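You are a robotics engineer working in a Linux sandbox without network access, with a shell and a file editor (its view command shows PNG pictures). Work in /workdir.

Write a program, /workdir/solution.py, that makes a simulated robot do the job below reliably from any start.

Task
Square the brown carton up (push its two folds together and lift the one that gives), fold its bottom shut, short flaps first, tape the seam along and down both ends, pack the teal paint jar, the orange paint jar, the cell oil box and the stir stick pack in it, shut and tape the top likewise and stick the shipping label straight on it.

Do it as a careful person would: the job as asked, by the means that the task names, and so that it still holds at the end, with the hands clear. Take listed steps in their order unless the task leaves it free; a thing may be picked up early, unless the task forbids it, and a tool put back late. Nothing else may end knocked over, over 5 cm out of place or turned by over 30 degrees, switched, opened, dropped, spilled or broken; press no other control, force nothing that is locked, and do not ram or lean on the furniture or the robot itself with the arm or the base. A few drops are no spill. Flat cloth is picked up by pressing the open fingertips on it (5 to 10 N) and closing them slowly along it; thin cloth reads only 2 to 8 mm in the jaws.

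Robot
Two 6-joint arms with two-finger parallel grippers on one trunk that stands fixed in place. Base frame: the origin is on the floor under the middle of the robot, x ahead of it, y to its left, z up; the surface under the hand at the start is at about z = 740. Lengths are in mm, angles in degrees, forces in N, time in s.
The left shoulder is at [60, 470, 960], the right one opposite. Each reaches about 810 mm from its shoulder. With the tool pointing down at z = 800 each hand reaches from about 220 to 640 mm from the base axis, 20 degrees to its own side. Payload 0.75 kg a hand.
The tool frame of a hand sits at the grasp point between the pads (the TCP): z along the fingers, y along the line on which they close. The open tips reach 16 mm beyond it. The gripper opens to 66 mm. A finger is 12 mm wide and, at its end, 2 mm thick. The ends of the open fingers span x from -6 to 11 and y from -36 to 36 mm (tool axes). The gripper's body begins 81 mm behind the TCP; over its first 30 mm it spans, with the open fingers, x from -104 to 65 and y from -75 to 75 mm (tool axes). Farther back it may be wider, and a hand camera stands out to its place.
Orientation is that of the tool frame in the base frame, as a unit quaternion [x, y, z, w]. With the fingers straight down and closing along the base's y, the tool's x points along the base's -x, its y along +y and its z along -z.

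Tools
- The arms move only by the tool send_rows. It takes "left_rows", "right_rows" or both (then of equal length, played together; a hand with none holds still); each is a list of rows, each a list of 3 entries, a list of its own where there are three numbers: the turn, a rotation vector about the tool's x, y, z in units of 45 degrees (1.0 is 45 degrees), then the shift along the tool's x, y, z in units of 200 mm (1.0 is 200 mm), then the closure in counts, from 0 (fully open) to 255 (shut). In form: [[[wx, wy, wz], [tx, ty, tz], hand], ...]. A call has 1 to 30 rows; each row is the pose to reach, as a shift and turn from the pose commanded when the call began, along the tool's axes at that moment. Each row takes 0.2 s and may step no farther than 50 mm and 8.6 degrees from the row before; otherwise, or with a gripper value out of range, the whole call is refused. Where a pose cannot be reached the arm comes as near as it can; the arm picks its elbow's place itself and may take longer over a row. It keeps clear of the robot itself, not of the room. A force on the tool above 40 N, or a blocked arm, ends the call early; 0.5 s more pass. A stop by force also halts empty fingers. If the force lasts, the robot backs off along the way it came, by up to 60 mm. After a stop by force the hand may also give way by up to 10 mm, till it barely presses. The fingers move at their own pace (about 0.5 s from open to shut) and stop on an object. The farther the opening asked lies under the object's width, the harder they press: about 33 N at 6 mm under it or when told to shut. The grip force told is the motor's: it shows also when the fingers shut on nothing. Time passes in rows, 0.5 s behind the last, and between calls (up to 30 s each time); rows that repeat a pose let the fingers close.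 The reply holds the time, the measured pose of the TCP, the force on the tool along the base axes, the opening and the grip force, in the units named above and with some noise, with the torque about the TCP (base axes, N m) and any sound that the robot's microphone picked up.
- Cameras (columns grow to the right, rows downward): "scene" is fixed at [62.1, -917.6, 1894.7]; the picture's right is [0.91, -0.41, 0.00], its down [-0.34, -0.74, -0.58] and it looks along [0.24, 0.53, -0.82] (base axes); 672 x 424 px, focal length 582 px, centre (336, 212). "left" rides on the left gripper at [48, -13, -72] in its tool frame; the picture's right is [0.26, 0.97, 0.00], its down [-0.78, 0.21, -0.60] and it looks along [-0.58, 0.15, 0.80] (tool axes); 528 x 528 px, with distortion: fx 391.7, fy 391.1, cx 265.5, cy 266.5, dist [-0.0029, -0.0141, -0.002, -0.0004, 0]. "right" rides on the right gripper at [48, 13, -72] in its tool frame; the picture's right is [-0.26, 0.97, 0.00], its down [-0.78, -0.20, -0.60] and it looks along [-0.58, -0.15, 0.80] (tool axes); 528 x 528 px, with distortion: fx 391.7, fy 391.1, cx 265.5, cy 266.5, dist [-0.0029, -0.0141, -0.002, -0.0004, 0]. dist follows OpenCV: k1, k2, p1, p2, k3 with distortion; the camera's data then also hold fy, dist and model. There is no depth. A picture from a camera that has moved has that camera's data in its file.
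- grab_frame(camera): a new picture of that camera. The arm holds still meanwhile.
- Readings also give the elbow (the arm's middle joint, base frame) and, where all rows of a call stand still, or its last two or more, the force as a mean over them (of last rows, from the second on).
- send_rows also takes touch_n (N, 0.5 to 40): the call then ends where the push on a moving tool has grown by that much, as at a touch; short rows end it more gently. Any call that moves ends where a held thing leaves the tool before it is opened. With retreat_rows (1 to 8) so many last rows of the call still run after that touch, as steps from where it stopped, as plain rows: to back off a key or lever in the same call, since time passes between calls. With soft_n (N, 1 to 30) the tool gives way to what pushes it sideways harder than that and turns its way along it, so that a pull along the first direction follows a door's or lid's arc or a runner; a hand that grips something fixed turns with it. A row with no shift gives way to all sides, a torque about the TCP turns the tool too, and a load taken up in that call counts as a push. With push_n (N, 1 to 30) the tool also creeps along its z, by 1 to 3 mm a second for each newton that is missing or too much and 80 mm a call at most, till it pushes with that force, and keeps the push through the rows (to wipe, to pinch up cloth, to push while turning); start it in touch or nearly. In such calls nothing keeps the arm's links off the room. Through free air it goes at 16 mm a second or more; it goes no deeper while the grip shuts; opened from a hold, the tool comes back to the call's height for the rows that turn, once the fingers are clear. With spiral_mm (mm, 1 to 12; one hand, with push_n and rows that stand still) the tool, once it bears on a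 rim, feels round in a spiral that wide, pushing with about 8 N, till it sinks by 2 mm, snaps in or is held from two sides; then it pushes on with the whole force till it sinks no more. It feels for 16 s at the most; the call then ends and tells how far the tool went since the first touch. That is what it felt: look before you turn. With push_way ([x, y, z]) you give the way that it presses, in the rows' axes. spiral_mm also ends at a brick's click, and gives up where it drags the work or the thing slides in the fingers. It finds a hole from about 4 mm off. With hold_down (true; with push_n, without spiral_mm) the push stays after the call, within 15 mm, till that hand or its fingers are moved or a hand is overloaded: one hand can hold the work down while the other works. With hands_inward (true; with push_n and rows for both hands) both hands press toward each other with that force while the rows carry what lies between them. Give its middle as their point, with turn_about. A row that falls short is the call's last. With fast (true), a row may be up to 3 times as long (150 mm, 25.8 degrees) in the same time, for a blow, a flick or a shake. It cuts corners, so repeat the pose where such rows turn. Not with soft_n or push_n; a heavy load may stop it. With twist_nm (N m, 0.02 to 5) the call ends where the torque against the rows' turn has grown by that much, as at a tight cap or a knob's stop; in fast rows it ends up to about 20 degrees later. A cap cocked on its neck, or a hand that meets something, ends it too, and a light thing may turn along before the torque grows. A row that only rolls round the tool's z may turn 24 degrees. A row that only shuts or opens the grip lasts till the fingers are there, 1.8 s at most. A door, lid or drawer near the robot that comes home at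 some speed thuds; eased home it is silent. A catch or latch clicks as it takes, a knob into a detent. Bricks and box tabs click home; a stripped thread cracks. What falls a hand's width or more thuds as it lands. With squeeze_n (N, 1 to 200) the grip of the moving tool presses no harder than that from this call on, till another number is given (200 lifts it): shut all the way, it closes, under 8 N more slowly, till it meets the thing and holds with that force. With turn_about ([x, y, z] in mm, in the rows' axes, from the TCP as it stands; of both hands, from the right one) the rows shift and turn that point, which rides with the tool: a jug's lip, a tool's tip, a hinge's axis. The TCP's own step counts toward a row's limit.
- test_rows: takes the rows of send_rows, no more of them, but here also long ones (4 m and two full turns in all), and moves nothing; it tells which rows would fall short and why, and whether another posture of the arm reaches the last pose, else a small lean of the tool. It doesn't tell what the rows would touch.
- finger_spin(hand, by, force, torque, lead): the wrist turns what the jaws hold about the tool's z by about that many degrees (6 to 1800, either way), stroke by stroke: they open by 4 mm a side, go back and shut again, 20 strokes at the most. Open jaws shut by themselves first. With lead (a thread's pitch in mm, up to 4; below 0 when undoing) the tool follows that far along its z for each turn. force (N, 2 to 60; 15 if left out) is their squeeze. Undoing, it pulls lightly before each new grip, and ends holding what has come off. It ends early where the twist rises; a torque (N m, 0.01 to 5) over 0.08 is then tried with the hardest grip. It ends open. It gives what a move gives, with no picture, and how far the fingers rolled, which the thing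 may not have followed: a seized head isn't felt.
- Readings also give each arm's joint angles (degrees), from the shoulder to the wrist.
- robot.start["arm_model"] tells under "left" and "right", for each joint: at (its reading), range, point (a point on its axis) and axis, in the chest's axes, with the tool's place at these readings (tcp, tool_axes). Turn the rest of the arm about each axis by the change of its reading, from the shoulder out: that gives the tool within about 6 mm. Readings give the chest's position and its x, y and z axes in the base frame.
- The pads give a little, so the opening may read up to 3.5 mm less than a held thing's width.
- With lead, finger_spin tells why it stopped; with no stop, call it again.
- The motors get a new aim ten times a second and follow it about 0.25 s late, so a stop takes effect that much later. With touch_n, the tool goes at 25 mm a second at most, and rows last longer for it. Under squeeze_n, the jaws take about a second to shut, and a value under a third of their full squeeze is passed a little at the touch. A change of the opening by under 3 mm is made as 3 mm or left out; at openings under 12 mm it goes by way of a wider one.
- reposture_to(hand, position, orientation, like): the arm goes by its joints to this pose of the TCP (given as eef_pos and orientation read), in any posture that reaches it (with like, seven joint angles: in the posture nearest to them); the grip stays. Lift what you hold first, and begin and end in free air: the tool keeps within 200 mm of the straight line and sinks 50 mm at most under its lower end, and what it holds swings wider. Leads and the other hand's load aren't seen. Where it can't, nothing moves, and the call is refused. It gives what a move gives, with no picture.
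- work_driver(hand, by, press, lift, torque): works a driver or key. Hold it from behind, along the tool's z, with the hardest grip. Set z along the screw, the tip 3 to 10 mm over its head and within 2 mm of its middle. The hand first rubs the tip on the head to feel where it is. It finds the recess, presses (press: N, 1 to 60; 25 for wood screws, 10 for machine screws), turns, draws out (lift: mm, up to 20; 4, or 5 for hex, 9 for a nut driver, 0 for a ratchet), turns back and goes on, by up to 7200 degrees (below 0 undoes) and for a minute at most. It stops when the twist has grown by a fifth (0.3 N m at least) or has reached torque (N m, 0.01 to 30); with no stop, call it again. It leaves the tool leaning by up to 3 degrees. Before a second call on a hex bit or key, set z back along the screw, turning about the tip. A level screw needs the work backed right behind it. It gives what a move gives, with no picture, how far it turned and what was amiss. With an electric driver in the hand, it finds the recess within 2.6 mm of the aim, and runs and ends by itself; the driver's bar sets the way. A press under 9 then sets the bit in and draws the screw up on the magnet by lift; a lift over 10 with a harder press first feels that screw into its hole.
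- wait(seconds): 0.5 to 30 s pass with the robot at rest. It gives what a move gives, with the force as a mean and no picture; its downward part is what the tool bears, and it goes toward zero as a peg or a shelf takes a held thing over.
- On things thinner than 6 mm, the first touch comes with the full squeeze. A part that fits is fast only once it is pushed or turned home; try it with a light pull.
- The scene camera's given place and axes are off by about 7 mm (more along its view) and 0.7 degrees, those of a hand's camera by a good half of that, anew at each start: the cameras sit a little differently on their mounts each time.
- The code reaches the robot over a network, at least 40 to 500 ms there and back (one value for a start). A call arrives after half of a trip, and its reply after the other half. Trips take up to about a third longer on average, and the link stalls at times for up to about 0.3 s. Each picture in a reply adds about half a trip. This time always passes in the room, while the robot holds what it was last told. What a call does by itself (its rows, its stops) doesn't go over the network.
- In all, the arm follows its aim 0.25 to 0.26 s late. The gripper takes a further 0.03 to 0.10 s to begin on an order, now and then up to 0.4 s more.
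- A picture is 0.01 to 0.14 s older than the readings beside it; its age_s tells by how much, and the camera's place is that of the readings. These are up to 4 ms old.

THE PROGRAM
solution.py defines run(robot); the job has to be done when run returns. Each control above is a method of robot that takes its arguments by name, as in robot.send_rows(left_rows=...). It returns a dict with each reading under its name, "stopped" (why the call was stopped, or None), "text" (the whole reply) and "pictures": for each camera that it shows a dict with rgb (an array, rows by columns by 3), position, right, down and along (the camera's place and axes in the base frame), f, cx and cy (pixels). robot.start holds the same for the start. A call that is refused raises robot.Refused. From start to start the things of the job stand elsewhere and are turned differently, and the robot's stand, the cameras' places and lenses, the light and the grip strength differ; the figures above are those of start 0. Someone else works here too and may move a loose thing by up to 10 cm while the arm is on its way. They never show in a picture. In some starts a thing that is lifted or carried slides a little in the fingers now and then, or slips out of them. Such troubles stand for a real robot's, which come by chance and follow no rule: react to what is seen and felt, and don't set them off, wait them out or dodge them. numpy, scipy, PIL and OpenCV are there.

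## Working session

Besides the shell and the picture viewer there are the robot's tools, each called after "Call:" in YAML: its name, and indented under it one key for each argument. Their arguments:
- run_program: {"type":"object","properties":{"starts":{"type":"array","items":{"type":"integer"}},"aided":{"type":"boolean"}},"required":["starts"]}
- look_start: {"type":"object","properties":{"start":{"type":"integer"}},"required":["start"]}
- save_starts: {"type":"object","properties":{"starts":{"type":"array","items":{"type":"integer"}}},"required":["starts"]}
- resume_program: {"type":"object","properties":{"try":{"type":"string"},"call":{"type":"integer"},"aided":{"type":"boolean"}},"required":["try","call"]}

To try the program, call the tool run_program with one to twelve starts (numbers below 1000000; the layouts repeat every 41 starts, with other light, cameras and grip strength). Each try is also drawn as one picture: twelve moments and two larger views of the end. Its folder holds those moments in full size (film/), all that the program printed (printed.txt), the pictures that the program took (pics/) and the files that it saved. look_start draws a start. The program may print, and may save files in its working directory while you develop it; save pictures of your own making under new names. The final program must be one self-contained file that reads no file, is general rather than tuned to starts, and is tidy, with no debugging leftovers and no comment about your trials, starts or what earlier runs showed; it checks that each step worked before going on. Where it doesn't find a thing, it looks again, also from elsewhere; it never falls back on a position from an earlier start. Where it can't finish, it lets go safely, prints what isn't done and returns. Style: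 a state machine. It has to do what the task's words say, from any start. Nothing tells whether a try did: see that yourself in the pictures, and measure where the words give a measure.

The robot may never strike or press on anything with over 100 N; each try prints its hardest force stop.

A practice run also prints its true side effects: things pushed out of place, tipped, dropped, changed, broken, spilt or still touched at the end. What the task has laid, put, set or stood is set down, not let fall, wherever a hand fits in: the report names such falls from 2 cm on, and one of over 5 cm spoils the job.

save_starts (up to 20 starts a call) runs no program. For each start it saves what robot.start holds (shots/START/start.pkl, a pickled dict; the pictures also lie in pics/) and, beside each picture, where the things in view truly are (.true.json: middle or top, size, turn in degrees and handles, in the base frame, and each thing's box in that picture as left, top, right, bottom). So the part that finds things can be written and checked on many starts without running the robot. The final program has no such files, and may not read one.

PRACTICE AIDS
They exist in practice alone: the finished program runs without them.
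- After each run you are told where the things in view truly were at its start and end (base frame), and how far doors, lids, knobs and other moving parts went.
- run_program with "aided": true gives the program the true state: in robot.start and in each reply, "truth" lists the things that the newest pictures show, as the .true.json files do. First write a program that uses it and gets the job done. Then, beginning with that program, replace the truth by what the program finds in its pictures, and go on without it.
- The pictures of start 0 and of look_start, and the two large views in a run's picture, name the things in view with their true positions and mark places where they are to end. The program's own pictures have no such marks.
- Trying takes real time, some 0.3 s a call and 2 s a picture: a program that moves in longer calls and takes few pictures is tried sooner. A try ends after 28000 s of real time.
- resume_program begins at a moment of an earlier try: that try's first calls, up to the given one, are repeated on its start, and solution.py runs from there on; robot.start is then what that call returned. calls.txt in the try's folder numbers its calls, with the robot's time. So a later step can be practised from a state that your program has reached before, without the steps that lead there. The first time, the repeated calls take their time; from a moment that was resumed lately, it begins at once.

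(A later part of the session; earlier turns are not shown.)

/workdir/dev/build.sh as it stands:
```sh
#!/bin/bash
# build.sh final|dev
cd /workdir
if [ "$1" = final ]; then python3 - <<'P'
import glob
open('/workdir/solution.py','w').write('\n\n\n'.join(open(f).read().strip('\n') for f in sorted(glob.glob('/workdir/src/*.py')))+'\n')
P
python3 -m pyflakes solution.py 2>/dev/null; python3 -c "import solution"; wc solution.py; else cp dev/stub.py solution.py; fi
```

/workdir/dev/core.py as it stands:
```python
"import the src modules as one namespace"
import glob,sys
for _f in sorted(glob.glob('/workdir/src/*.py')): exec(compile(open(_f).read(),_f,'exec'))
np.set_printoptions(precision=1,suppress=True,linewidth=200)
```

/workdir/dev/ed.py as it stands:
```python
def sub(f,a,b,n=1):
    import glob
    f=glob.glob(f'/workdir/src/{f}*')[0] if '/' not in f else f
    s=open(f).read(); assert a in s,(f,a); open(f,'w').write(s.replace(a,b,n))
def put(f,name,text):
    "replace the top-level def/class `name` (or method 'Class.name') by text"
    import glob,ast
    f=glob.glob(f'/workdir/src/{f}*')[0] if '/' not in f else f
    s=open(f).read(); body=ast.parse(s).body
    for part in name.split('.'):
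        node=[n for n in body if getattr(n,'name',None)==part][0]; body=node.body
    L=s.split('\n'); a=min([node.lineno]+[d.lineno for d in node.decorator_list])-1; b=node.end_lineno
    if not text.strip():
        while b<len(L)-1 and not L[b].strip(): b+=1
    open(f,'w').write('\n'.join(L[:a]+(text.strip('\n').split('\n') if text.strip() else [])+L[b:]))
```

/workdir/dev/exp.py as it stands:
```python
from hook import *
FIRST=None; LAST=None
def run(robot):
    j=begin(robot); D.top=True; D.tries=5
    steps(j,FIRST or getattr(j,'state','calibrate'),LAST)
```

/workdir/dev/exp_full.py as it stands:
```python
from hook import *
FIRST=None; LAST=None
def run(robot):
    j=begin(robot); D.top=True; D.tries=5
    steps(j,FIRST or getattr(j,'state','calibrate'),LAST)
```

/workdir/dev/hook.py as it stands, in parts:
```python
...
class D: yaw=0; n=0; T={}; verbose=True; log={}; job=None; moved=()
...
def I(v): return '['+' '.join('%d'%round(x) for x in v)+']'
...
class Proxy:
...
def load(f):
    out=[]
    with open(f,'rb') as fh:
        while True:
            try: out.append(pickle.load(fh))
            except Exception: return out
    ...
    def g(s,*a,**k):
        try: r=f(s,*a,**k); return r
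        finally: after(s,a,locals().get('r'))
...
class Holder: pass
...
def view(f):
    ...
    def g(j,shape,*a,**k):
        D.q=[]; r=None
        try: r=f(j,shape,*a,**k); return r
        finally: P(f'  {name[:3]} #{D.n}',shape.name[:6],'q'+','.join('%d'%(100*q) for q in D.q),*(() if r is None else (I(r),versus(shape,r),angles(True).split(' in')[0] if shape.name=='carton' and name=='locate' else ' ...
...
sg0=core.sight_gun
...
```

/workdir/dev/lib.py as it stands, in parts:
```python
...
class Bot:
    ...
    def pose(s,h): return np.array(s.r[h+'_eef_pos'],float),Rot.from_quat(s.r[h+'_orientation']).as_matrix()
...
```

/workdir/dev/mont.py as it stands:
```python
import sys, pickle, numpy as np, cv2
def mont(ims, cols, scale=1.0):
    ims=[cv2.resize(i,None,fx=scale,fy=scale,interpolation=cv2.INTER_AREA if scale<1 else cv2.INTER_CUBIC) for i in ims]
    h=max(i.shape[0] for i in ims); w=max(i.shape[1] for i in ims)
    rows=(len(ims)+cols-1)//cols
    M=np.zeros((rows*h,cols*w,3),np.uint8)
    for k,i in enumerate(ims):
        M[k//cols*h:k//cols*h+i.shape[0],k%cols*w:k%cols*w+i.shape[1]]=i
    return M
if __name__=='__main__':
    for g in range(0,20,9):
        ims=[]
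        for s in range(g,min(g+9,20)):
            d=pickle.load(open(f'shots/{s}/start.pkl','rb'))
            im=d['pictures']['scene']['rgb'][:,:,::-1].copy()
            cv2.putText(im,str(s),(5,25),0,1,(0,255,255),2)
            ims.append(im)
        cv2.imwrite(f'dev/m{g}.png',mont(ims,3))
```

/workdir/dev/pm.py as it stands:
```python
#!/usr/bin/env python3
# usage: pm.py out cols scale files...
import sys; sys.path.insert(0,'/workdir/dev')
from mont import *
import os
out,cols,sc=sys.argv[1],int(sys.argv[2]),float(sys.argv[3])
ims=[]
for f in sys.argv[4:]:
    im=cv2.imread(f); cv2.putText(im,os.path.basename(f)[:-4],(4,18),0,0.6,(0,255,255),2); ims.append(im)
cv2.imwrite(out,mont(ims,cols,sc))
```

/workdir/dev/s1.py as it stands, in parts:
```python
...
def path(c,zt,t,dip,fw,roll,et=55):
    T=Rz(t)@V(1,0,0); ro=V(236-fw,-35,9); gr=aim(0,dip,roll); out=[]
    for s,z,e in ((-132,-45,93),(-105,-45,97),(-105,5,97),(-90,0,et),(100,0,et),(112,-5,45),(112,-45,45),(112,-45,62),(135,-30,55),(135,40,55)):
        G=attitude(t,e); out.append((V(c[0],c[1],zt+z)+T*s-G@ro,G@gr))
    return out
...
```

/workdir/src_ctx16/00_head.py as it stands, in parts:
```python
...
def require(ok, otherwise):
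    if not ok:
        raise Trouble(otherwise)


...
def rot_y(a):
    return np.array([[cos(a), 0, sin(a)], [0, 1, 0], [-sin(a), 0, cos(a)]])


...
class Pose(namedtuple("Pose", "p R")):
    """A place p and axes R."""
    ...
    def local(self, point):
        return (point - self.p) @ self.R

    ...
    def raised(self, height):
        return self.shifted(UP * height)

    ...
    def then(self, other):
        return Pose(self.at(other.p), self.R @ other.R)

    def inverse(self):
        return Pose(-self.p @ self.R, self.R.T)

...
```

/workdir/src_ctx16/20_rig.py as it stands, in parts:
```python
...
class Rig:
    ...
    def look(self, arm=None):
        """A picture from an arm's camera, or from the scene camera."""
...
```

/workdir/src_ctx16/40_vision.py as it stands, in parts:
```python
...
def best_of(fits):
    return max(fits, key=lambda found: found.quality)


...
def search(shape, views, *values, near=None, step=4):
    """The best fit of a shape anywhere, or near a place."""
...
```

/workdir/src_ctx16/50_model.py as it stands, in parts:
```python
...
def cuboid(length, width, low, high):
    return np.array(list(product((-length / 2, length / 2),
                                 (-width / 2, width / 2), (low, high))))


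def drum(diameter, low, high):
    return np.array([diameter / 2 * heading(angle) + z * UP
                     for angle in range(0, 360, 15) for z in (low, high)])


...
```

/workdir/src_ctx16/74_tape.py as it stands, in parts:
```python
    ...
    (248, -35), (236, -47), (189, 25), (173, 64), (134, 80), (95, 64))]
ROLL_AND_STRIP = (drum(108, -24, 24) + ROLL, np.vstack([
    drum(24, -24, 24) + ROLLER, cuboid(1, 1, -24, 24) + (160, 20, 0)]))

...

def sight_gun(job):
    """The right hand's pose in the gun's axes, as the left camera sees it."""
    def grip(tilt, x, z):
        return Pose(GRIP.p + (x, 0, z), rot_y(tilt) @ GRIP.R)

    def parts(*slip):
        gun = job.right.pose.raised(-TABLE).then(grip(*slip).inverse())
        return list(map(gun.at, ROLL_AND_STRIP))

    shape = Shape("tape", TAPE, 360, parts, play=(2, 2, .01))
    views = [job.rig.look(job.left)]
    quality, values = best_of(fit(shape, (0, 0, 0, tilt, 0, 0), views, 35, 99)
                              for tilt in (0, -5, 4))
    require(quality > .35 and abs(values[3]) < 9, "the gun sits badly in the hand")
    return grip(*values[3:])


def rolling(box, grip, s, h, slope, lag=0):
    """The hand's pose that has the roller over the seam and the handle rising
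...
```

```bash
cd /workdir; cat src/40_vision.py; grep -h "sight" runs/13[36]_*/log.txt runs/12[0-9]_*/log.txt | cut -c1-110 | awk '{print $3,$5,$6,$7,$8,"|",$10,$11,$12,"|",$14,$15,$16}' | column -t | head -100
```

```text
# ---------------------------------------------------------------- seeing

# A colour is a hue, its tolerance, and the least saturation.
BROWN, TAPE, RED = (33, 14, .27), (32, 12, .58), (2, 12, .4)
TEAL, ORANGE = (204, 22, .38), (22, 11, .55)
PURPLE, YELLOW = (268, 30, .2), (53, 11, .35)
WHITE = None
OVEREXPOSED = 245

# parts(*values) gives the corners of convex parts, about the thing's middle on
# the table. It is found at x, y, yaw and these values, and looks the same when
# it is turned by its period. Its play is how far x, y and yaw may be off.
Shape = namedtuple("Shape", "name colour period parts play",
                   defaults=[(60, 60, 25)])
Fit = namedtuple("Fit", "quality values")


def grid(height, step):
    """Points over the part of the table that matters."""
    x, y = np.mgrid[160:780:step, -900:500:step]
    return np.stack([x, y, np.full(x.shape, TABLE + height)], -1)


def sample(image, pixels, outside=0):
    where = np.clip(pixels, -9, 9999).astype(np.float32)
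    return cv2.remap(image, where.reshape(len(where), -1, 2), None,
                     cv2.INTER_LINEAR, borderValue=outside
                     ).reshape(pixels.shape[:-1] + image.shape[2:])


def table_shown(view):
    """The colours that a picture has where the table is."""
    return sample(view.rgb, view.pixels(grid(0, 12)[12:39, 15:92])).reshape(-1, 3)


def table_colour(views):
    """The colour in which a camera shows the grey table."""
    colours = np.vstack([table_shown(view) for view in views]).astype(float)
    colours = colours[colours.min(1) > .5 * np.percentile(colours.min(1), 97)]
    blueness = colours[:, 2] / colours[:, 0]
    return np.median(colours[blueness >= np.percentile(blueness, 40)], axis=0)


@lru_cache(64)
def likeness(view, colour):
    """Where a picture has a colour, from 0 to 1, and where it is so dark that
    it may show the robot."""
    rgb = np.minimum(view.rgb / view.grey, OVEREXPOSED / view.grey.max())
    hue, saturation, value = cv2.split(cv2.cvtColor(
        cv2.GaussianBlur(rgb.astype(np.float32), (0, 0), .9), cv2.COLOR_RGB2HSV))
    if colour is WHITE:
        like = np.clip(1.1 * value * (1 - saturation) - .55, 0, 1)
        return (cv2.morphologyEx(like, cv2.MORPH_CLOSE, np.ones((7, 7))),
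                (value < .15).astype(np.float32))
    like = (np.clip(.5 + (colour[1] - np.abs(wrap(hue - colour[0]))) / 6, 0, 1)
            * np.clip(.5 + (saturation - colour[2]) / .18, 0, 1)
            * np.clip(value * saturation / .04 - 1.5, 0, 1))
    return like, ((value < .42) & (like < .5)).astype(np.float32)


def frame(values, height=0):
    """The axes of a thing at x, y and yaw, so high above the table."""
    return Pose(vec(*values[:2], TABLE + height), rot_z(values[2]))


def placed(shape, values):
    return list(map(frame(values).at, shape.parts(*values[3:])))


def outline(view, parts):
    """Points on the parts' common outline in a picture, each as weights of all
    their corners, and the outward normals there."""
    corners = view.pixels(np.vstack(parts))
    size = view.rgb.shape[1::-1]
    basis = np.eye(len(corners))
    weights, normals, hulls = [], [], []
    for own in np.split(np.arange(len(corners)),
                        np.cumsum([len(part) for part in parts])[:-1]):
        ring = own[cv2.convexHull(corners[own].astype(np.float32),
                                  returnPoints=False).ravel()]
        sides = corners[np.roll(ring, -1)] - corners[ring]
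        lengths = norm(sides, axis=1) + 1e-9
        outward = sides[:, ::-1] * (1, -1) / lengths[:, None]
        side, share = np.divmod(np.interp(
            np.arange(2, min(lengths.sum(), 6000), 5),
            np.r_[0, lengths.cumsum()], np.arange(len(ring) + 1)), 1)
        side = side.astype(int)
        weights.append(basis[ring[side]] * (1 - share[:, None])
                       + basis[np.roll(ring, -1)[side]] * share[:, None])
        normals.append(outward[side])
        hulls.append((outward, (outward * corners[ring]).sum(1)))
    weights, normals = np.vstack(weights), np.vstack(normals)
    beside = weights @ corners + 4 * normals
    keep = ((beside > 4) & (beside + 5 < size)).all(1) & (corners.min() > -1e4)
    for outward, offsets in hulls:
        keep &= (beside @ outward.T > offsets).any(1)
    return weights[keep], normals[keep]


def edges(view, shape, values, reach):
    """For the points of a shape's outline that are not hidden: how far out its
    colour ends within reach (NaN if not), in mm; that distance's rates of
    change with the values; and the pixels per mm."""
    parts = placed(shape, values)
    weights, normals = outline(view, parts)
    if not len(weights):
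        return np.zeros((0, len(values) + 2))
    points = weights @ np.vstack(parts)
    pixels = view.pixels(points)
    zoom = view.lens[0, 0] / view.pose.local(points)[:, 2]
    rates = np.transpose([
        ((view.pixels(weights @ np.vstack(placed(shape, values + step)))
          - pixels) * normals).sum(1) / zoom / .1
        for step in .1 * np.eye(len(values))])
    far = int(min(reach * zoom.max(), 90)) + 2
    like, dark = (sample(image, pixels[:, None] + normals[:, None]
                         * np.arange(-far - 4, far + 5)[:, None], outside)
                  for image, outside in zip(likeness(view, shape.colour), (0, 1)))
    fall = (like[:, 2:-6] - like[:, 6:-2]) * (dark[:, 8:] < .5)
    offsets = np.arange(-far, far + 1) / zoom[:, None]
    rated = fall * (fall > .3) * (1 - (offsets / (reach + 2 / zoom[:, None])) ** 2)
    near = np.abs(np.arange(2 * far + 1) - rated.argmax(1)[:, None]) <= 3
    mass = np.maximum(fall, 0) ** 2 * near + 1e-12
    found = np.where(rated.max(1) > 0, (mass * offsets).sum(1) / mass.sum(1),
                     np.nan)
    return np.c_[found, rates, zoom][dark[:, [far, far + 8]].max(1) < .5]


def fit(shape, guess, views, reach=30, doubt=2.5):
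    """Fit a shape's outline to pictures. The quality is the share of the
    outline that then lies on an edge; 0 if its place stays in more doubt."""
    values = np.array(guess, float)
    prior = vec(*shape.play, *[5] * (len(values) - 3)) ** -2
    for span in np.geomspace(reach, 3, 7):
        table = np.vstack([edges(view, shape, values, span) for view in views])
        seen = table[~np.isnan(table[:, 0])]
        found, rates, zoom = seen[:, 0], seen[:, 1:-1], seen[:, -1]
        step = np.zeros(len(values))
        for scale in (span, span / 2, span / 3):
            weight = .3 / (1 + zoom ** -2) / (
                1 + ((found - rates @ step) / scale) ** 2) ** 2
            normal = rates.T * weight @ rates + np.diag(prior)
            step = np.linalg.solve(normal, rates.T * weight @ found
                                   - prior * (values - guess))
        values += step
    sure = np.linalg.inv(normal).diagonal()[:2].max() < doubt ** 2
    return Fit(sure * np.sum(np.abs(found - rates @ step) < 2 + 1 / zoom)
               / (len(table) + 8), values)


def best_of(fits):
    return max(fits, key=lambda found: found.quality)


def from_above(views, colour, places):
    """How much the pictures agree that places have a colour."""
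    total, count = np.zeros((2,) + places.shape[:-1], np.float32)
    for view in views:
        like, dark = likeness(view, colour)
        pixels = view.pixels(places)
        total += sample(like, pixels)
        count += 1 - sample(dark, pixels, 1)
    return total / np.maximum(count, 1)


def search(shape, views, *values, near=None, step=4):
    """The best fit of a shape anywhere, or near a place."""
    height = np.vstack(shape.parts(*values))[:, 2].max()
    places = grid(height, step)
    plan = from_above(views, shape.colour, places)
    half = int(norm(np.vstack(shape.parts(*values))[:, :2], axis=1).max()
               / step) + 5
    yaws, scores = np.arange(0, shape.period, 8), []
    for yaw in yaws:
        mask = np.zeros((2 * half + 1,) * 2, np.float32)
        for part in placed(shape, (0, 0, yaw, *values)):
            cv2.fillConvexPoly(mask, cv2.convexHull(
                np.rint(part[:, 1::-1] / step + half).astype(np.int32)), 1)
        rim = cv2.dilate(mask, np.ones((9, 9))) - mask
        scores.append(cv2.filter2D(plan, -1, mask / mask.sum() - rim / rim.sum(),
                                   borderType=cv2.BORDER_CONSTANT))
    if near is not None:
        scores = (np.array(scores) * (norm(places[..., :2] - near[:2], axis=-1) < 150)
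                  - .2 * (abs(wrap(yaws - near[2], shape.period)) > 45)[:, None, None])
    best = np.max(scores, 0)
    fits = []
    for _ in range(5):
        cell = np.unravel_index(best.argmax(), best.shape)
        guess = *places[cell][:2], yaws[np.argmax(scores, 0)[cell]], *values
        if best[cell] > .15:
            found = fit(shape, guess, views, max(20, height / 5))
            fits.append((found.quality + best[cell], found))
        best[norm(places - places[cell], axis=-1) < 40] = 0
    return max(fits, key=lambda entry: entry[0], default=(0, Fit(0, None)))[1]



def table_edge(views):
    """The x at which the table begins: it is brighter than the floor."""
    places = grid(0, 3)[12:62, 100:350]
    light = np.max([sample((view.rgb / view.grey).max(2), view.pixels(places))
                    for view in views], 0)
    rise = np.median(light[3:] - light[:-3], axis=1)
    return places[rise.argmax() + 2, 0, 0]


def slits(views, flat, along):
    """How dark a line across the flat carton's flaps is, so far along it."""
    s, w = np.meshgrid(along + np.arange(-8, 9), np.r_[-120:-60:4, 60:120:4])
    points = frame(flat, 10).at(np.stack([s, w, 0 * s], -1))
    light = np.array([sample(view.rgb[:, :, 0], view.pixels(points))
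                      for view in views], float)
    beside = light[:, :, [0, -1]].min(2)
    return np.mean((beside > 60) * (beside - light.min(2)) / (beside + 1), 1).max()
bash: column: command not found
```

```bash
cd /workdir; python3 dev/pm.py dev/a.png 3 1 runs/136_start127/L824_left.png runs/136_start127/L877_left.png runs/136_start127/L930_left.png
```

```text
(no output)
```

View /workdir/dev/a.png

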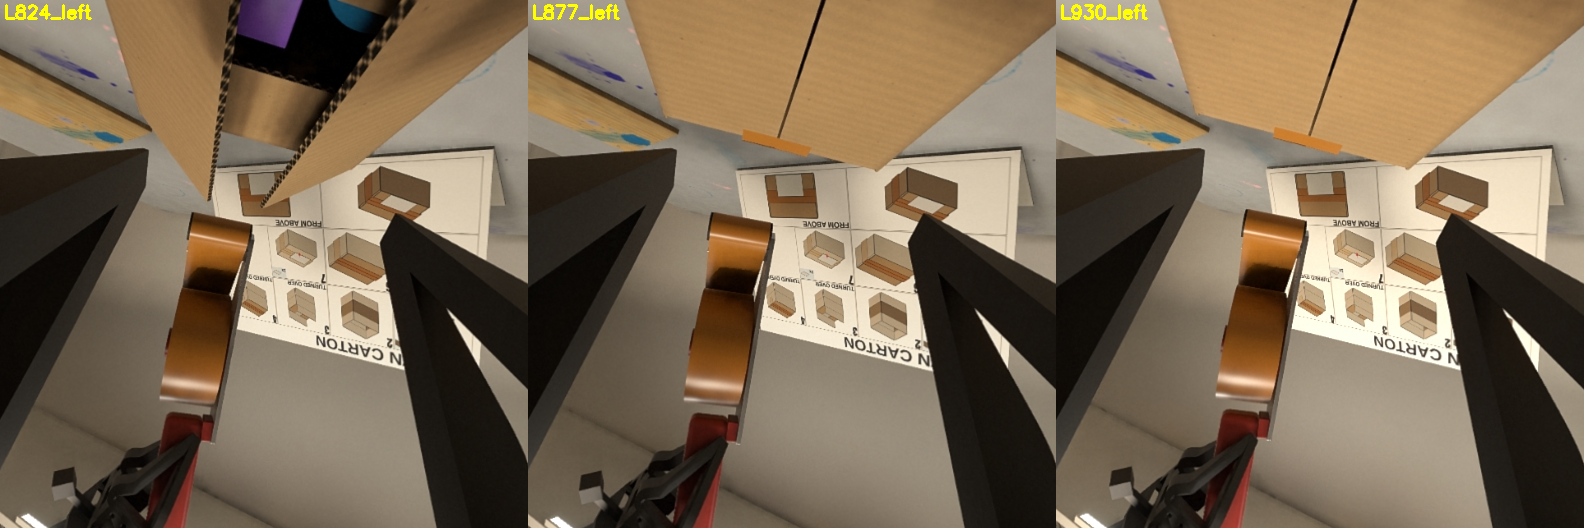

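```bash
cd /workdir; cat > dev/sg.py <<'P'
from hook import *
import re
def cases():
    out=[]
    for r in sorted(glob.glob('/workdir/runs/1[1-4][0-9]_*')):
        if not os.path.exists(r+'/log.txt'): continue
        L=[l for l in open(r+'/log.txt') if l.startswith('   sight') and 'true  roller' in l]
        if not L: continue
        st=load(r+'/states.bin')
        for l in L:
            n=int(l.split()[1]); tr=vec(*map(float,re.search(r'true  roller\[(.*?)\]',l)[1].split()))
            try:
                j=pickle.loads([v for m,k,v in st if m<n][-1])[0]; v=view(f'{r}/L{n:03d}_left')
            except Exception as e: continue
            out.append((r.split('/')[-1],n,j,v,tr))
    return out
def error(j,g,tr):
    b=j.box; A=np.c_[b.along,b.across,UP]
    return (j.right.pose.at(g.local(ROLLER))-b.centre-vec(*getattr(j,'dshift',(0,0)),0))@A-tr
if __name__=='__main__':
    E=[];E0=[]
    for r,n,j,v,tr in cases():
        j.rig.look=lambda arm=None:v
        D.q=[]
        try: g=sg0(j)
        except Trouble as t: print(r,n,t,np.round(D.q,2),'nominal',I(error(j,GRIP,tr))); continue
        e=error(j,g,tr); E.append(e); E0.append(error(j,GRIP,tr))
        if np.abs(e).max()>6 or np.abs(E0[-1]).max()>12: print(r,n,I(e),'nominal',I(E0[-1]),np.round(D.q,2),I(g.p-GRIP.p))
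    print(len(E),np.median(E,0).round(1),np.std(E,0).round(1),'nominal',np.median(E0,0).round(1),np.std(E0,0).round(1))
P
cd dev; time python3 sg.py
```

```text
122_start109 289 [5 0 5] nominal [4 17 -1] [0.6 0.6 0.6] [5 0 -2]
122_start116 754 [0 1 2] nominal [-1 16 -4] [0.7 0.5 0.7] [4 0 -2]
122_start95 318 [6 -4 7] nominal [6 13 -2] [0.6 0.6 0.6] [7 0 -2]
123_start107 440 [5 -5 6] nominal [5 10 -1] [0.6 0.6 0.6] [6 0 -4]
123_start114 421 [4 0 7] nominal [4 14 -3] [0.6 0.5 0.6] [9 0 -1]
123_start114 857 [5 -3 7] nominal [5 16 -3] [0.4 0.4 0.5] [9 0 -2]
123_start114 894 [4 -1 8] nominal [4 14 -2] [0.5 0.5 0.5] [9 0 -1]
123_start85 314 [3 4 5] nominal [3 15 -1] [0.6 0.6 0.6] [5 0 -1]
123_start85 830 [2 2 5] nominal [2 15 -1] [0.6 0.6 0.6] [5 0 -1]
123_start97 289 [5 -3 -6] nominal [5 -5 -4] [0.7 0.7 0.7] [-2 0 3]
129_start110 796 [-1 1 1] nominal [-1 13 -4] [0.6 0.5 0.6] [5 0 -1]
129_start96 310 [1 1 2] nominal [1 16 -4] [0.6 0.6 0.6] [5 0 -3]
129_start98 764 [1 0 2] nominal [1 16 -3] [0.6 0.6 0.6] [4 0 -2]
133_start121 292 [-1 4 3] nominal [-1 17 3] [0.6 0.6 0.6] [-1 0 -2]
133_start140 339 [2 -1 4] nominal [1 12 -1] [0.6 0.5 0.6] [4 0 -2]
135_start121 294 [-3 2 2] nominal [-3 16 2] [0.7 0.6 0.7] [-1 0 -2]
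136_start125 314 [-1 2 2] nominal [-1 15 -4] [0.7 0.6 0.7] [6 0 -2]
136_start126 313 [2 1 4] nominal [2 13 -3] [0.6 0.6 0.6] [6 0 -2]
136_start127 824 [2 -2 -23] nominal [1 2 -4] [0.6 0.6 0.6] [-19 0 -1]
136_start127 877 [1 -2 -24] nominal [1 9 -3] [0.6 0.6 0.6] [-21 0 -2]
136_start131 745 [3 -2 3] nominal [3 14 -5] [0.6 0.6 0.6] [7 0 -3]
106 [ 1.4 -0.9  2.6] [1.8 2.1 4.1] nominal [ 1.4  6.6 -2.8] [1.8 5.7 2.1]
real	0m4.852s
user	0m4.615s
sys	0m0.370s
```

```bash
cd /workdir/dev; python3 - <<'P'
from ed import *
put('74','sight_gun','''
def sight_gun(job):
    """The right hand's pose in the gun's axes, as the left camera sees it. A
    glare may hide the top of the roll."""
    def grip(tilt, x, z):
        return Pose(GRIP.p + (x, 0, z), rot_y(tilt) @ GRIP.R)

    def parts(tilt, x, z, glare):
        gun = job.right.pose.raised(-TABLE).then(grip(tilt, x, z).inverse())
        return [gun.at(drum(108, -24, 24) + ROLL + (glare, 0, 0)), gun.at(STRIP)]

    shape = Shape("tape", TAPE, 360, parts, play=(2, 2, .01))
    views = [job.rig.look(job.left)]
    quality, values = best_of(fit(shape, (0, 0, 0, tilt, 0, 0, 0), views, 35, 99)
                              for tilt in (0, -5, 4))
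    require(quality > .35 and abs(values[3]) < 9, "the gun sits badly in the hand")
    return grip(*values[3:6])
''')
sub('74','''ROLL_AND_STRIP = (drum(108, -24, 24) + ROLL, np.vstack([
    drum(24, -24, 24) + ROLLER, cuboid(1, 1, -24, 24) + (160, 20, 0)]))''','''STRIP = np.vstack([drum(24, -24, 24) + ROLLER, cuboid(1, 1, -24, 24) + (160, 20, 0)])''')
P
sed -i 's/ or np.abs(E0\[-1\]).max()>12//' sg.py; python3 sg.py
```

```text
122_start95 318 [6 -4 6] nominal [6 13 -2] [0.7 0.7 0.7] [7 0 -2]
106 [ 1.4 -1.1  1.6] [1.8 2.2 1.6] nominal [ 1.4  6.6 -2.8] [1.8 5.7 2.1]
```

```bash
cd /workdir; cp dev/exp_full.py dev/exp.py; dev/build.sh dev; cd dev; time python3 dry2.py 1 13 20 2>&1 | tail -8
```

```text
1 x350 c595 p173  
13 x402 c613 p176 squeeze49:rgun=8 roll_over68:rgun=9 roll_over69:rgun=14 
20 x411 c622 p176 roll_over69:lgoods=4 
real	0m12.889s
user	0m19.310s
sys	0m0.058s
```

Call:
run_program:
  starts: [124,136,137,138,139,141,142,144,145,146,148,149]
  aided: true

```text
start 124: the program ran to its end; ended at 1942 s after 937 calls; force stops 0; side effects: none; picture: runs/137_start124/film.png
truly, at the start (base frame, mm): brown carton middle [378.0, -191.0, 742.0], turned -88.0 degrees; teal paint jar middle [322.0, 142.0, 769.0], turned 5.0 degrees; brown carton inside top [334.0, -193.0, 818.0], turned -88.0 degrees; orange paint jar middle [421.0, 152.0, 769.0], turned 5.0 degrees; cell oil box middle [316.0, 41.0, 766.0], turned 5.0 degrees; stir stick pack middle [419.0, 51.0, 761.0], turned 5.0 degrees; shipping label middle [580.0, 50.0, 815.0], turned -115.0 degrees; order board middle [377.0, 92.0, 744.0], turned 5.0 degrees; brown carton left wall middle [377.0, -161.0, 748.0], turned to 2.0 degrees (shut 90.0, open 0.0);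 brown carton left bottom flap middle [293.0, -164.0, 748.0], turned to 0.0 degrees (shut 90.0, open 0.0); brown carton front bottom flap middle [290.0, -194.0, 742.0], turned to 0.0 degrees (shut 90.0, open 0.0); brown carton back wall middle [383.0, -341.0, 751.0], turned to 178.0 degrees (shut 90.0, open 0.0); brown carton back bottom flap middle [294.0, -344.0, 751.0], turned to 0.0 degrees (shut 90.0, open 0.0); brown carton left top flap middle [462.0, -159.0, 748.0], turned to 0.0 degrees (shut 90.0, open 0.0); brown carton front top flap middle [467.0, -189.0, 742.0], turned to 0.0 degrees (shut 90.0, open 0.0); brown carton back top flap middle [472.0, -338.0, 751.0], turned to 0.0 degrees (shut 90.0, open 0.0)
truly, at the end (base frame, mm): brown carton middle [404.0, -97.0, 792.0], turned -37.0 degrees; shipping label middle [376.0, -136.0, 845.0], turned -131.0 degrees; brown carton back top flap middle [338.0, -191.0, 843.0], turned to 90.4 degrees (shut 90.0, open 0.0); red tape gun middle [476.0, -647.0, 777.0], turned -4.0 degrees; brown carton front top flap middle [381.0, -127.0, 843.0], turned to 90.5 degrees (shut 90.0, open 0.0); tape gun board middle [470.0, -657.0, 744.0], turned -96.0 degrees
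truly, parts that move: brown carton left wall turns from 90 (shut) to 0 (open) degrees: 2 at the start, 2 to 135 on the way, 88.5 at the end; brown carton left bottom flap turns from 90 (shut) to 0 (open) degrees: 0 at the start, 0 to 161 on the way, 89.7 at the end; brown carton front bottom flap turns from 90 (shut) to 0 (open) degrees: 0 at the start, -2.1 to 90.5 on the way, 90 at the end; brown carton back wall turns from 90 (shut) to 0 (open) degrees: 178 at the start, 45 to 178 on the way, 91.5 at the end; brown carton back bottom flap turns from 90 (shut) to 0 (open) degrees: 0 at the start, -20.4 to 90.7 on the way, 90 at the end; brown carton left top flap turns from 90 (shut) to 0 (open) degrees: 0 at the start, 0 to 157.4 on the way, 93.8 at the end; brown carton front top flap turns from 90 (shut) to 0 (open) degrees: 0 at the start, -1.4 to 90.6 on the way, 90.5 at the end; brown carton back top flap turns from 90 (shut) to 0 (open) degrees: 0 at the start, -1.3 to 90.5 on the way, 90.4 at the end

start 136: the program ran to its end; ended at 1661 s after 930 calls; force stops 0; side effects: none; picture: runs/137_start136/film.png
truly, at the start (base frame, mm): brown carton middle [475.0, -192.0, 742.0], turned -119.0 degrees; teal paint jar middle [349.0, 12.0, 769.0], turned 95.0 degrees; brown carton inside top [436.0, -171.0, 818.0], turned -119.0 degrees; orange paint jar middle [341.0, 112.0, 769.0], turned 95.0 degrees; cell oil box middle [450.0, 5.0, 766.0], turned 95.0 degrees; stir stick pack middle [441.0, 108.0, 761.0], turned 95.0 degrees; shipping label middle [603.0, 102.0, 815.0], turned -110.0 degrees; order board middle [400.0, 66.0, 744.0], turned 95.0 degrees; brown carton back bottom flap middle [325.0, -281.0, 751.0],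 turned to 0.0 degrees (shut 90.0, open 0.0); brown carton front bottom flap middle [397.0, -150.0, 742.0], turned to 0.0 degrees (shut 90.0, open 0.0); brown carton left bottom flap middle [415.0, -125.0, 748.0], turned to 0.0 degrees (shut 90.0, open 0.0); brown carton back wall middle [403.0, -324.0, 751.0], turned to 178.0 degrees (shut 90.0, open 0.0); brown carton left wall middle [489.0, -166.0, 748.0], turned to 2.0 degrees (shut 90.0, open 0.0); brown carton back top flap middle [481.0, -366.0, 751.0], turned to 0.0 degrees (shut 90.0, open 0.0); brown carton front top flap middle [553.0, -235.0, 742.0], turned to 0.0 degrees (shut 90.0, open 0.0); brown carton left top flap middle [564.0, -206.0, 748.0], turned to 0.0 degrees (shut 90.0, open 0.0)
truly, at the end (base frame, mm): brown carton middle [459.0, -140.0, 792.0], turned -40.0 degrees; shipping label middle [431.0, -177.0, 845.0], turned -134.0 degrees; brown carton back top flap middle [388.0, -231.0, 843.0], turned to 90.4 degrees (shut 90.0, open 0.0); red tape gun middle [486.0, -568.0, 777.0], turned 1.0 degrees; tape gun board middle [473.0, -577.0, 744.0], turned -92.0 degrees; brown carton front top flap middle [435.0, -169.0, 843.0], turned to 90.3 degrees (shut 90.0, open 0.0); brown carton left top flap middle [359.0, -155.0, 839.0], turned to 90.9 degrees (shut 90.0, open 0.0)
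truly, parts that move: brown carton back bottom flap turns from 90 (shut) to 0 (open) degrees: 0 at the start, -18.2 to 90.5 on the way, 90 at the end; brown carton front bottom flap turns from 90 (shut) to 0 (open) degrees: 0 at the start, -2.5 to 90.4 on the way, 90 at the end; brown carton left bottom flap turns from 90 (shut) to 0 (open) degrees: 0 at the start, 0 to 155.7 on the way, 89.7 at the end; brown carton back wall turns from 90 (shut) to 0 (open) degrees: 178 at the start, 45 to 178 on the way, 91.5 at the end; brown carton left wall turns from 90 (shut) to 0 (open) degrees: 2 at the start, 2 to 135 on the way, 88.5 at the end; brown carton back top flap turns from 90 (shut) to 0 (open) degrees: 0 at the start, -0.8 to 90.5 on the way, 90.4 at the end; brown carton front top flap turns from 90 (shut) to 0 (open) degrees: 0 at the start, -1.7 to 90.5 on the way, 90.3 at the end; brown carton left top flap turns from 90 (shut) to 0 (open) degrees: 0 at the start, 0 to 156.9 on the way, 90.9 at the end

start 137: the program ran to its end; ended at 1605 s after 918 calls; force stops 0; side effects: none; picture: runs/137_start137/film.png
truly, at the start (base frame, mm): brown carton middle [401.0, -186.0, 742.0], turned -87.0 degrees; teal paint jar middle [439.0, 43.0, 769.0], turned -164.0 degrees; brown carton inside top [356.0, -189.0, 818.0], turned -87.0 degrees; orange paint jar middle [342.0, 16.0, 769.0], turned -164.0 degrees; cell oil box middle [426.0, 144.0, 766.0], turned -164.0 degrees; stir stick pack middle [327.0, 116.0, 761.0], turned -164.0 degrees; shipping label middle [565.0, 31.0, 815.0], turned -103.0 degrees; order board middle [376.0, 83.0, 744.0], turned -164.0 degrees; brown carton left bottom flap middle [314.0, -161.0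, 748.0], turned to 0.0 degrees (shut 90.0, open 0.0); brown carton front bottom flap middle [312.0, -191.0, 742.0], turned to 0.0 degrees (shut 90.0, open 0.0); brown carton left wall middle [399.0, -156.0, 748.0], turned to 2.0 degrees (shut 90.0, open 0.0); brown carton back bottom flap middle [321.0, -341.0, 751.0], turned to 0.0 degrees (shut 90.0, open 0.0); brown carton back wall middle [410.0, -336.0, 751.0], turned to 178.0 degrees (shut 90.0, open 0.0); brown carton left top flap middle [483.0, -151.0, 748.0], turned to 0.0 degrees (shut 90.0, open 0.0); brown carton front top flap middle [489.0, -181.0, 742.0], turned to 0.0 degrees (shut 90.0, open 0.0); brown carton back top flap middle [498.0, -330.0, 751.0], turned to 0.0 degrees (shut 90.0, open 0.0)
truly, at the end (base frame, mm): brown carton middle [407.0, -126.0, 792.0], turned -38.0 degrees; shipping label middle [377.0, -160.0, 845.0], turned -130.0 degrees; red tape gun middle [433.0, -587.0, 777.0], turned 10.0 degrees; brown carton back top flap middle [337.0, -218.0, 843.0], turned to 90.5 degrees (shut 90.0, open 0.0); brown carton back wall middle [314.0, -248.0, 792.0], turned to 90.4 degrees (shut 90.0, open 0.0); tape gun board middle [431.0, -595.0, 744.0], turned -82.0 degrees; brown carton front top flap middle [384.0, -156.0, 843.0], turned to 90.5 degrees (shut 90.0, open 0.0); brown carton left top flap middle [306.0, -145.0, 837.0], turned to 93.5 degrees (shut 90.0, open 0.0)
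truly, parts that move: brown carton left bottom flap turns from 90 (shut) to 0 (open) degrees: 0 at the start, 0 to 160.7 on the way, 89.7 at the end; brown carton front bottom flap turns from 90 (shut) to 0 (open) degrees: 0 at the start, -2.4 to 90.8 on the way, 90 at the end; brown carton left wall turns from 90 (shut) to 0 (open) degrees: 2 at the start, 2 to 135 on the way, 89.6 at the end; brown carton back bottom flap turns from 90 (shut) to 0 (open) degrees: 0 at the start, -17.5 to 90.8 on the way, 90 at the end; brown carton back wall turns from 90 (shut) to 0 (open) degrees: 178 at the start, 45 to 178 on the way, 90.4 at the end; brown carton left top flap turns from 90 (shut) to 0 (open) degrees: 0 at the start, 0 to 163.5 on the way, 93.5 at the end; brown carton front top flap turns from 90 (shut) to 0 (open) degrees: 0 at the start, -1.7 to 90.6 on the way, 90.5 at the end; brown carton back top flap turns from 90 (shut) to 0 (open) degrees: 0 at the start, -1.1 to 90.5 on the way, 90.5 at the end

start 138: the program ran to its end; ended at 2036 s after 969 calls; force stops 0; side effects: none; picture: runs/137_start138/film.png
truly, at the start (base frame, mm): brown carton middle [367.0, -124.0, 742.0], turned -90.0 degrees; teal paint jar middle [408.0, 65.0, 769.0], turned 162.0 degrees; brown carton inside top [322.0, -125.0, 818.0], turned -90.0 degrees; orange paint jar middle [313.0, 95.0, 769.0], turned 162.0 degrees; cell oil box middle [453.0, 155.0, 766.0], turned 162.0 degrees; stir stick pack middle [355.0, 187.0, 761.0], turned 162.0 degrees; shipping label middle [570.0, 107.0, 815.0], turned -75.0 degrees; order board middle [377.0, 132.0, 744.0], turned 162.0 degrees; brown carton left bottom flap middle [282.0, -95.0, 748.0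], turned to 0.0 degrees (shut 90.0, open 0.0); brown carton left wall middle [366.0, -94.0, 748.0], turned to 2.0 degrees (shut 90.0, open 0.0); brown carton front bottom flap middle [278.0, -125.0, 742.0], turned to 0.0 degrees (shut 90.0, open 0.0); brown carton back bottom flap middle [279.0, -275.0, 751.0], turned to 0.0 degrees (shut 90.0, open 0.0); brown carton back wall middle [368.0, -274.0, 751.0], turned to 178.0 degrees (shut 90.0, open 0.0); brown carton left top flap middle [451.0, -94.0, 748.0], turned to 0.0 degrees (shut 90.0, open 0.0); brown carton front top flap middle [456.0, -124.0, 742.0], turned to 0.0 degrees (shut 90.0, open 0.0); brown carton right bottom flap middle [283.0, -305.0, 744.0], turned to -0.0 degrees (shut 90.0, open 0.0)
truly, at the end (base frame, mm): brown carton middle [408.0, -104.0, 792.0], turned -38.0 degrees; shipping label middle [380.0, -141.0, 845.0], turned -130.0 degrees; red tape gun middle [480.0, -489.0, 777.0], turned 1.0 degrees; brown carton right top flap middle [416.0, -207.0, 835.0], turned to 95.9 degrees (shut 90.0, open 0.0); tape gun board middle [470.0, -499.0, 744.0], turned -91.0 degrees; brown carton back top flap middle [338.0, -196.0, 843.0], turned to 90.6 degrees (shut 90.0, open 0.0); brown carton right wall middle [446.0, -231.0, 792.0], turned to 89.5 degrees (shut 90.0, open 0.0); brown carton back wall middle [315.0, -226.0, 792.0], turned to 90.5 degrees (shut 90.0, open 0.0); brown carton front top flap middle [385.0, -134.0, 843.0], turned to 90.7 degrees (shut 90.0, open 0.0); rumpled yellow t-shirt middle [607.0, 333.0, 776.0], its own corners (two of the hem, then the upper outer ends) [[607.0, 413.0, 742.0], [618.0, 340.0, 742.0], [515.0, 286.0, 741.0], [690.0, 388.0, 741.0]], the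 middle of its top edge [594.0, 251.0, 745.0], 19% lying open
truly, parts that move: brown carton left bottom flap turns from 90 (shut) to 0 (open) degrees: 0 at the start, 0 to 158.2 on the way, 89.7 at the end; brown carton left wall turns from 90 (shut) to 0 (open) degrees: 2 at the start, 2 to 135 on the way, 89.5 at the end; brown carton front bottom flap turns from 90 (shut) to 0 (open) degrees: 0 at the start, -2.4 to 90.9 on the way, 90 at the end; brown carton back bottom flap turns from 90 (shut) to 0 (open) degrees: 0 at the start, -18.3 to 91 on the way, 90 at the end; brown carton back wall turns from 90 (shut) to 0 (open) degrees: 178 at the start, 45 to 178 on the way, 90.5 at the end; brown carton left top flap turns from 90 (shut) to 0 (open) degrees: 0 at the start, 0 to 159.5 on the way, 95.9 at the end; brown carton front top flap turns from 90 (shut) to 0 (open) degrees: 0 at the start, -1.7 to 90.8 on the way, 90.7 at the end; brown carton right bottom flap turns from 90 (shut) to 0 (open) degrees: -0 at the start, -0 to 167.8 on the way, 89.7 at the end

start 139: the program ran to its end; ended at 1723 s after 932 calls; force stops 0; side effects: none; picture: runs/137_start139/film.png
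truly, at the start (base frame, mm): brown carton middle [467.0, -153.0, 742.0], turned -79.0 degrees; teal paint jar middle [484.0, 148.0, 769.0], turned -104.0 degrees; brown carton inside top [424.0, -161.0, 818.0], turned -79.0 degrees; orange paint jar middle [460.0, 51.0, 769.0], turned -104.0 degrees; cell oil box middle [391.0, 187.0, 766.0], turned -104.0 degrees; stir stick pack middle [366.0, 87.0, 761.0], turned -104.0 degrees; shipping label middle [603.0, 58.0, 815.0], turned -96.0 degrees; brown carton left bottom flap middle [378.0, -140.0, 748.0], turned to 0.0 degrees (shut 90.0, open 0.0); brown carton front bottom flap middle [380.0, -170.0, 742.0], turned to 0.0 degrees (shut 90.0, open 0.0); brown carton left wall middle [462.0, -123.0, 748.0], turned to 2.0 degrees (shut 90.0, open 0.0); brown carton left top flap middle [545.0, -107.0, 748.0], turned to 0.0 degrees (shut 90.0, open 0.0); brown carton front top flap middle [555.0, -136.0, 742.0], turned to 0.0 degrees (shut 90.0, open 0.0); brown carton back bottom flap middle [409.0, -317.0, 751.0], turned to 0.0 degrees (shut 90.0, open 0.0); order board middle [419.0, 113.0, 744.0], turned -104.0 degrees; brown carton back wall middle [496.0, -300.0, 751.0], turned to 178.0 degrees (shut 90.0, open 0.0); brown carton right bottom flap middle [419.0, -346.0, 744.0], turned to -0.0 degrees (shut 90.0, open 0.0)
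truly, at the end (base frame, mm): brown carton middle [460.0, -108.0, 792.0], turned -39.0 degrees; shipping label middle [430.0, -142.0, 845.0], turned -132.0 degrees; brown carton back top flap middle [385.0, -196.0, 843.0], turned to 90.3 degrees (shut 90.0, open 0.0); red tape gun middle [522.0, -522.0, 777.0], turned 14.0 degrees; brown carton right top flap middle [465.0, -209.0, 836.0], turned to 94.6 degrees (shut 90.0, open 0.0); brown carton back wall middle [361.0, -226.0, 792.0], turned to 88.9 degrees (shut 90.0, open 0.0); tape gun board middle [520.0, -532.0, 744.0], turned -78.0 degrees; brown carton right wall middle [494.0, -234.0, 792.0], turned to 91.1 degrees (shut 90.0, open 0.0); brown carton front top flap middle [436.0, -137.0, 843.0], turned to 90.5 degrees (shut 90.0, open 0.0); brown carton left top flap middle [357.0, -124.0, 838.0], turned to 91.8 degrees (shut 90.0, open 0.0)
truly, parts that move: brown carton left bottom flap turns from 90 (shut) to 0 (open) degrees: 0 at the start, 0 to 159.5 on the way, 89.7 at the end; brown carton front bottom flap turns from 90 (shut) to 0 (open) degrees: 0 at the start, -2.7 to 90.5 on the way, 90 at the end; brown carton left wall turns from 90 (shut) to 0 (open) degrees: 2 at the start, 2 to 135 on the way, 91.1 at the end; brown carton left top flap turns from 90 (shut) to 0 (open) degrees: 0 at the start, 0 to 158.5 on the way, 91.8 at the end; brown carton front top flap turns from 90 (shut) to 0 (open) degrees: 0 at the start, -1.8 to 90.5 on the way, 90.5 at the end; brown carton back bottom flap turns from 90 (shut) to 0 (open) degrees: 0 at the start, -17.2 to 90.6 on the way, 90 at the end; brown carton back wall turns from 90 (shut) to 0 (open) degrees: 178 at the start, 45 to 178 on the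 way, 88.9 at the end; brown carton right bottom flap turns from 90 (shut) to 0 (open) degrees: -0 at the start, -0 to 168.8 on the way, 89.7 at the end

start 141: the program ran to its end; ended at 1616 s after 942 calls; force stops 0; side effects: none; picture: runs/137_start141/film.png
truly, at the start (base frame, mm): brown carton middle [467.0, -205.0, 742.0], turned -98.0 degrees; teal paint jar middle [495.0, 137.0, 769.0], turned -99.0 degrees; brown carton inside top [423.0, -199.0, 818.0], turned -98.0 degrees; orange paint jar middle [479.0, 38.0, 769.0], turned -99.0 degrees; cell oil box middle [399.0, 168.0, 766.0], turned -99.0 degrees; stir stick pack middle [382.0, 66.0, 761.0], turned -99.0 degrees; shipping label middle [593.0, 88.0, 815.0], turned -91.0 degrees; brown carton left bottom flap middle [388.0, -163.0, 748.0], turned to 0.0 degrees (shut 90.0, open 0.0); brown carton front bottom flap middle [379.0, -193.0, 742.0], turned to 0.0 degrees (shut 90.0, open 0.0); brown carton back bottom flap middle [358.0, -341.0, 751.0], turned to 0.0 degrees (shut 90.0, open 0.0); brown carton left wall middle [472.0, -176.0, 748.0], turned to 2.0 degrees (shut 90.0, open 0.0); brown carton back wall middle [445.0, -354.0, 751.0], turned to 178.0 degrees (shut 90.0, open 0.0); brown carton left top flap middle [556.0, -188.0, 748.0], turned to 0.0 degrees (shut 90.0, open 0.0); brown carton front top flap middle [555.0, -218.0, 742.0], turned to 0.0 degrees (shut 90.0, open 0.0); order board middle [433.0, 97.0, 744.0], turned -99.0 degrees; brown carton back top flap middle [533.0, -367.0, 751.0], turned to 0.0 degrees (shut 90.0, open 0.0)
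truly, at the end (base frame, mm): brown carton middle [457.0, -106.0, 792.0], turned -39.0 degrees; shipping label middle [431.0, -138.0, 845.0], turned -131.0 degrees; brown carton back top flap middle [384.0, -196.0, 843.0], turned to 90.4 degrees (shut 90.0, open 0.0); brown carton back wall middle [359.0, -225.0, 792.0], turned to 90.1 degrees (shut 90.0, open 0.0); red tape gun middle [510.0, -608.0, 777.0], turned -15.0 degrees; tape gun board middle [504.0, -617.0, 744.0], turned -109.0 degrees; brown carton front top flap middle [433.0, -136.0, 843.0], turned to 90.4 degrees (shut 90.0, open 0.0)
truly, parts that move: brown carton left bottom flap turns from 90 (shut) to 0 (open) degrees: 0 at the start, 0 to 157.6 on the way, 89.7 at the end; brown carton front bottom flap turns from 90 (shut) to 0 (open) degrees: 0 at the start, -2.4 to 90.4 on the way, 90 at the end; brown carton back bottom flap turns from 90 (shut) to 0 (open) degrees: 0 at the start, -14.2 to 90.5 on the way, 90 at the end; brown carton left wall turns from 90 (shut) to 0 (open) degrees: 2 at the start, 2 to 135 on the way, 89.9 at the end; brown carton back wall turns from 90 (shut) to 0 (open) degrees: 178 at the start, 45 to 178 on the way, 90.1 at the end; brown carton left top flap turns from 90 (shut) to 0 (open) degrees: 0 at the start, 0 to 162.4 on the way, 91.3 at the end; brown carton front top flap turns from 90 (shut) to 0 (open) degrees: 0 at the start, -3.1 to 90.5 on the way, 90.4 at the end; brown carton back top flap turns from 90 (shut) to 0 (open) degrees: 0 at the start, -1.1 to 90.4 on the way, 90.4 at the end

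start 142: the program ran to its end; ended at 1706 s after 965 calls; force stops 0; side effects: none; picture: runs/137_start142/film.png
truly, at the start (base frame, mm): brown carton middle [397.0, -222.0, 742.0], turned -57.0 degrees; teal paint jar middle [314.0, 132.0, 769.0], turned -2.0 degrees; brown carton inside top [359.0, -246.0, 818.0], turned -57.0 degrees; orange paint jar middle [414.0, 129.0, 769.0], turned -2.0 degrees; cell oil box middle [297.0, 33.0, 766.0], turned -2.0 degrees; stir stick pack middle [399.0, 30.0, 761.0], turned -2.0 degrees; shipping label middle [569.0, 5.0, 815.0], turned -77.0 degrees; order board middle [363.0, 76.0, 744.0], turned -2.0 degrees; brown carton left bottom flap middle [309.0, -243.0, 748.0], turned to 0.0 degrees (shut 90.0, open 0.0); brown carton left wall middle [380.0, -197.0, 748.0], turned to 2.0 degrees (shut 90.0, open 0.0); brown carton front bottom flap middle [322.0, -271.0, 742.0], turned to 0.0 degrees (shut 90.0, open 0.0); brown carton left top flap middle [451.0, -150.0, 748.0], turned to 0.0 degrees (shut 90.0, open 0.0); brown carton front top flap middle [471.0, -173.0, 742.0], turned to 0.0 degrees (shut 90.0, open 0.0); brown carton back bottom flap middle [404.0, -396.0, 751.0], turned to 0.0 degrees (shut 90.0, open 0.0); brown carton back wall middle [479.0, -347.0, 751.0], turned to 178.0 degrees (shut 90.0, open 0.0); label feeder middle [594.0, 11.0, 777.0], turned -77.0 degrees
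truly, at the end (base frame, mm): brown carton middle [405.0, -107.0, 792.0], turned -38.0 degrees; shipping label middle [381.0, -137.0, 845.0], turned -129.0 degrees; red tape gun middle [445.0, -589.0, 777.0], turned 27.0 degrees; brown carton back top flap middle [335.0, -199.0, 843.0], turned to 90.4 degrees (shut 90.0, open 0.0); tape gun board middle [445.0, -600.0, 744.0], turned -66.0 degrees; brown carton back wall middle [312.0, -229.0, 792.0], turned to 90.7 degrees (shut 90.0, open 0.0); brown carton right wall middle [443.0, -234.0, 792.0], turned to 89.3 degrees (shut 90.0, open 0.0); brown carton front top flap middle [381.0, -137.0, 843.0], turned to 90.5 degrees (shut 90.0, open 0.0)
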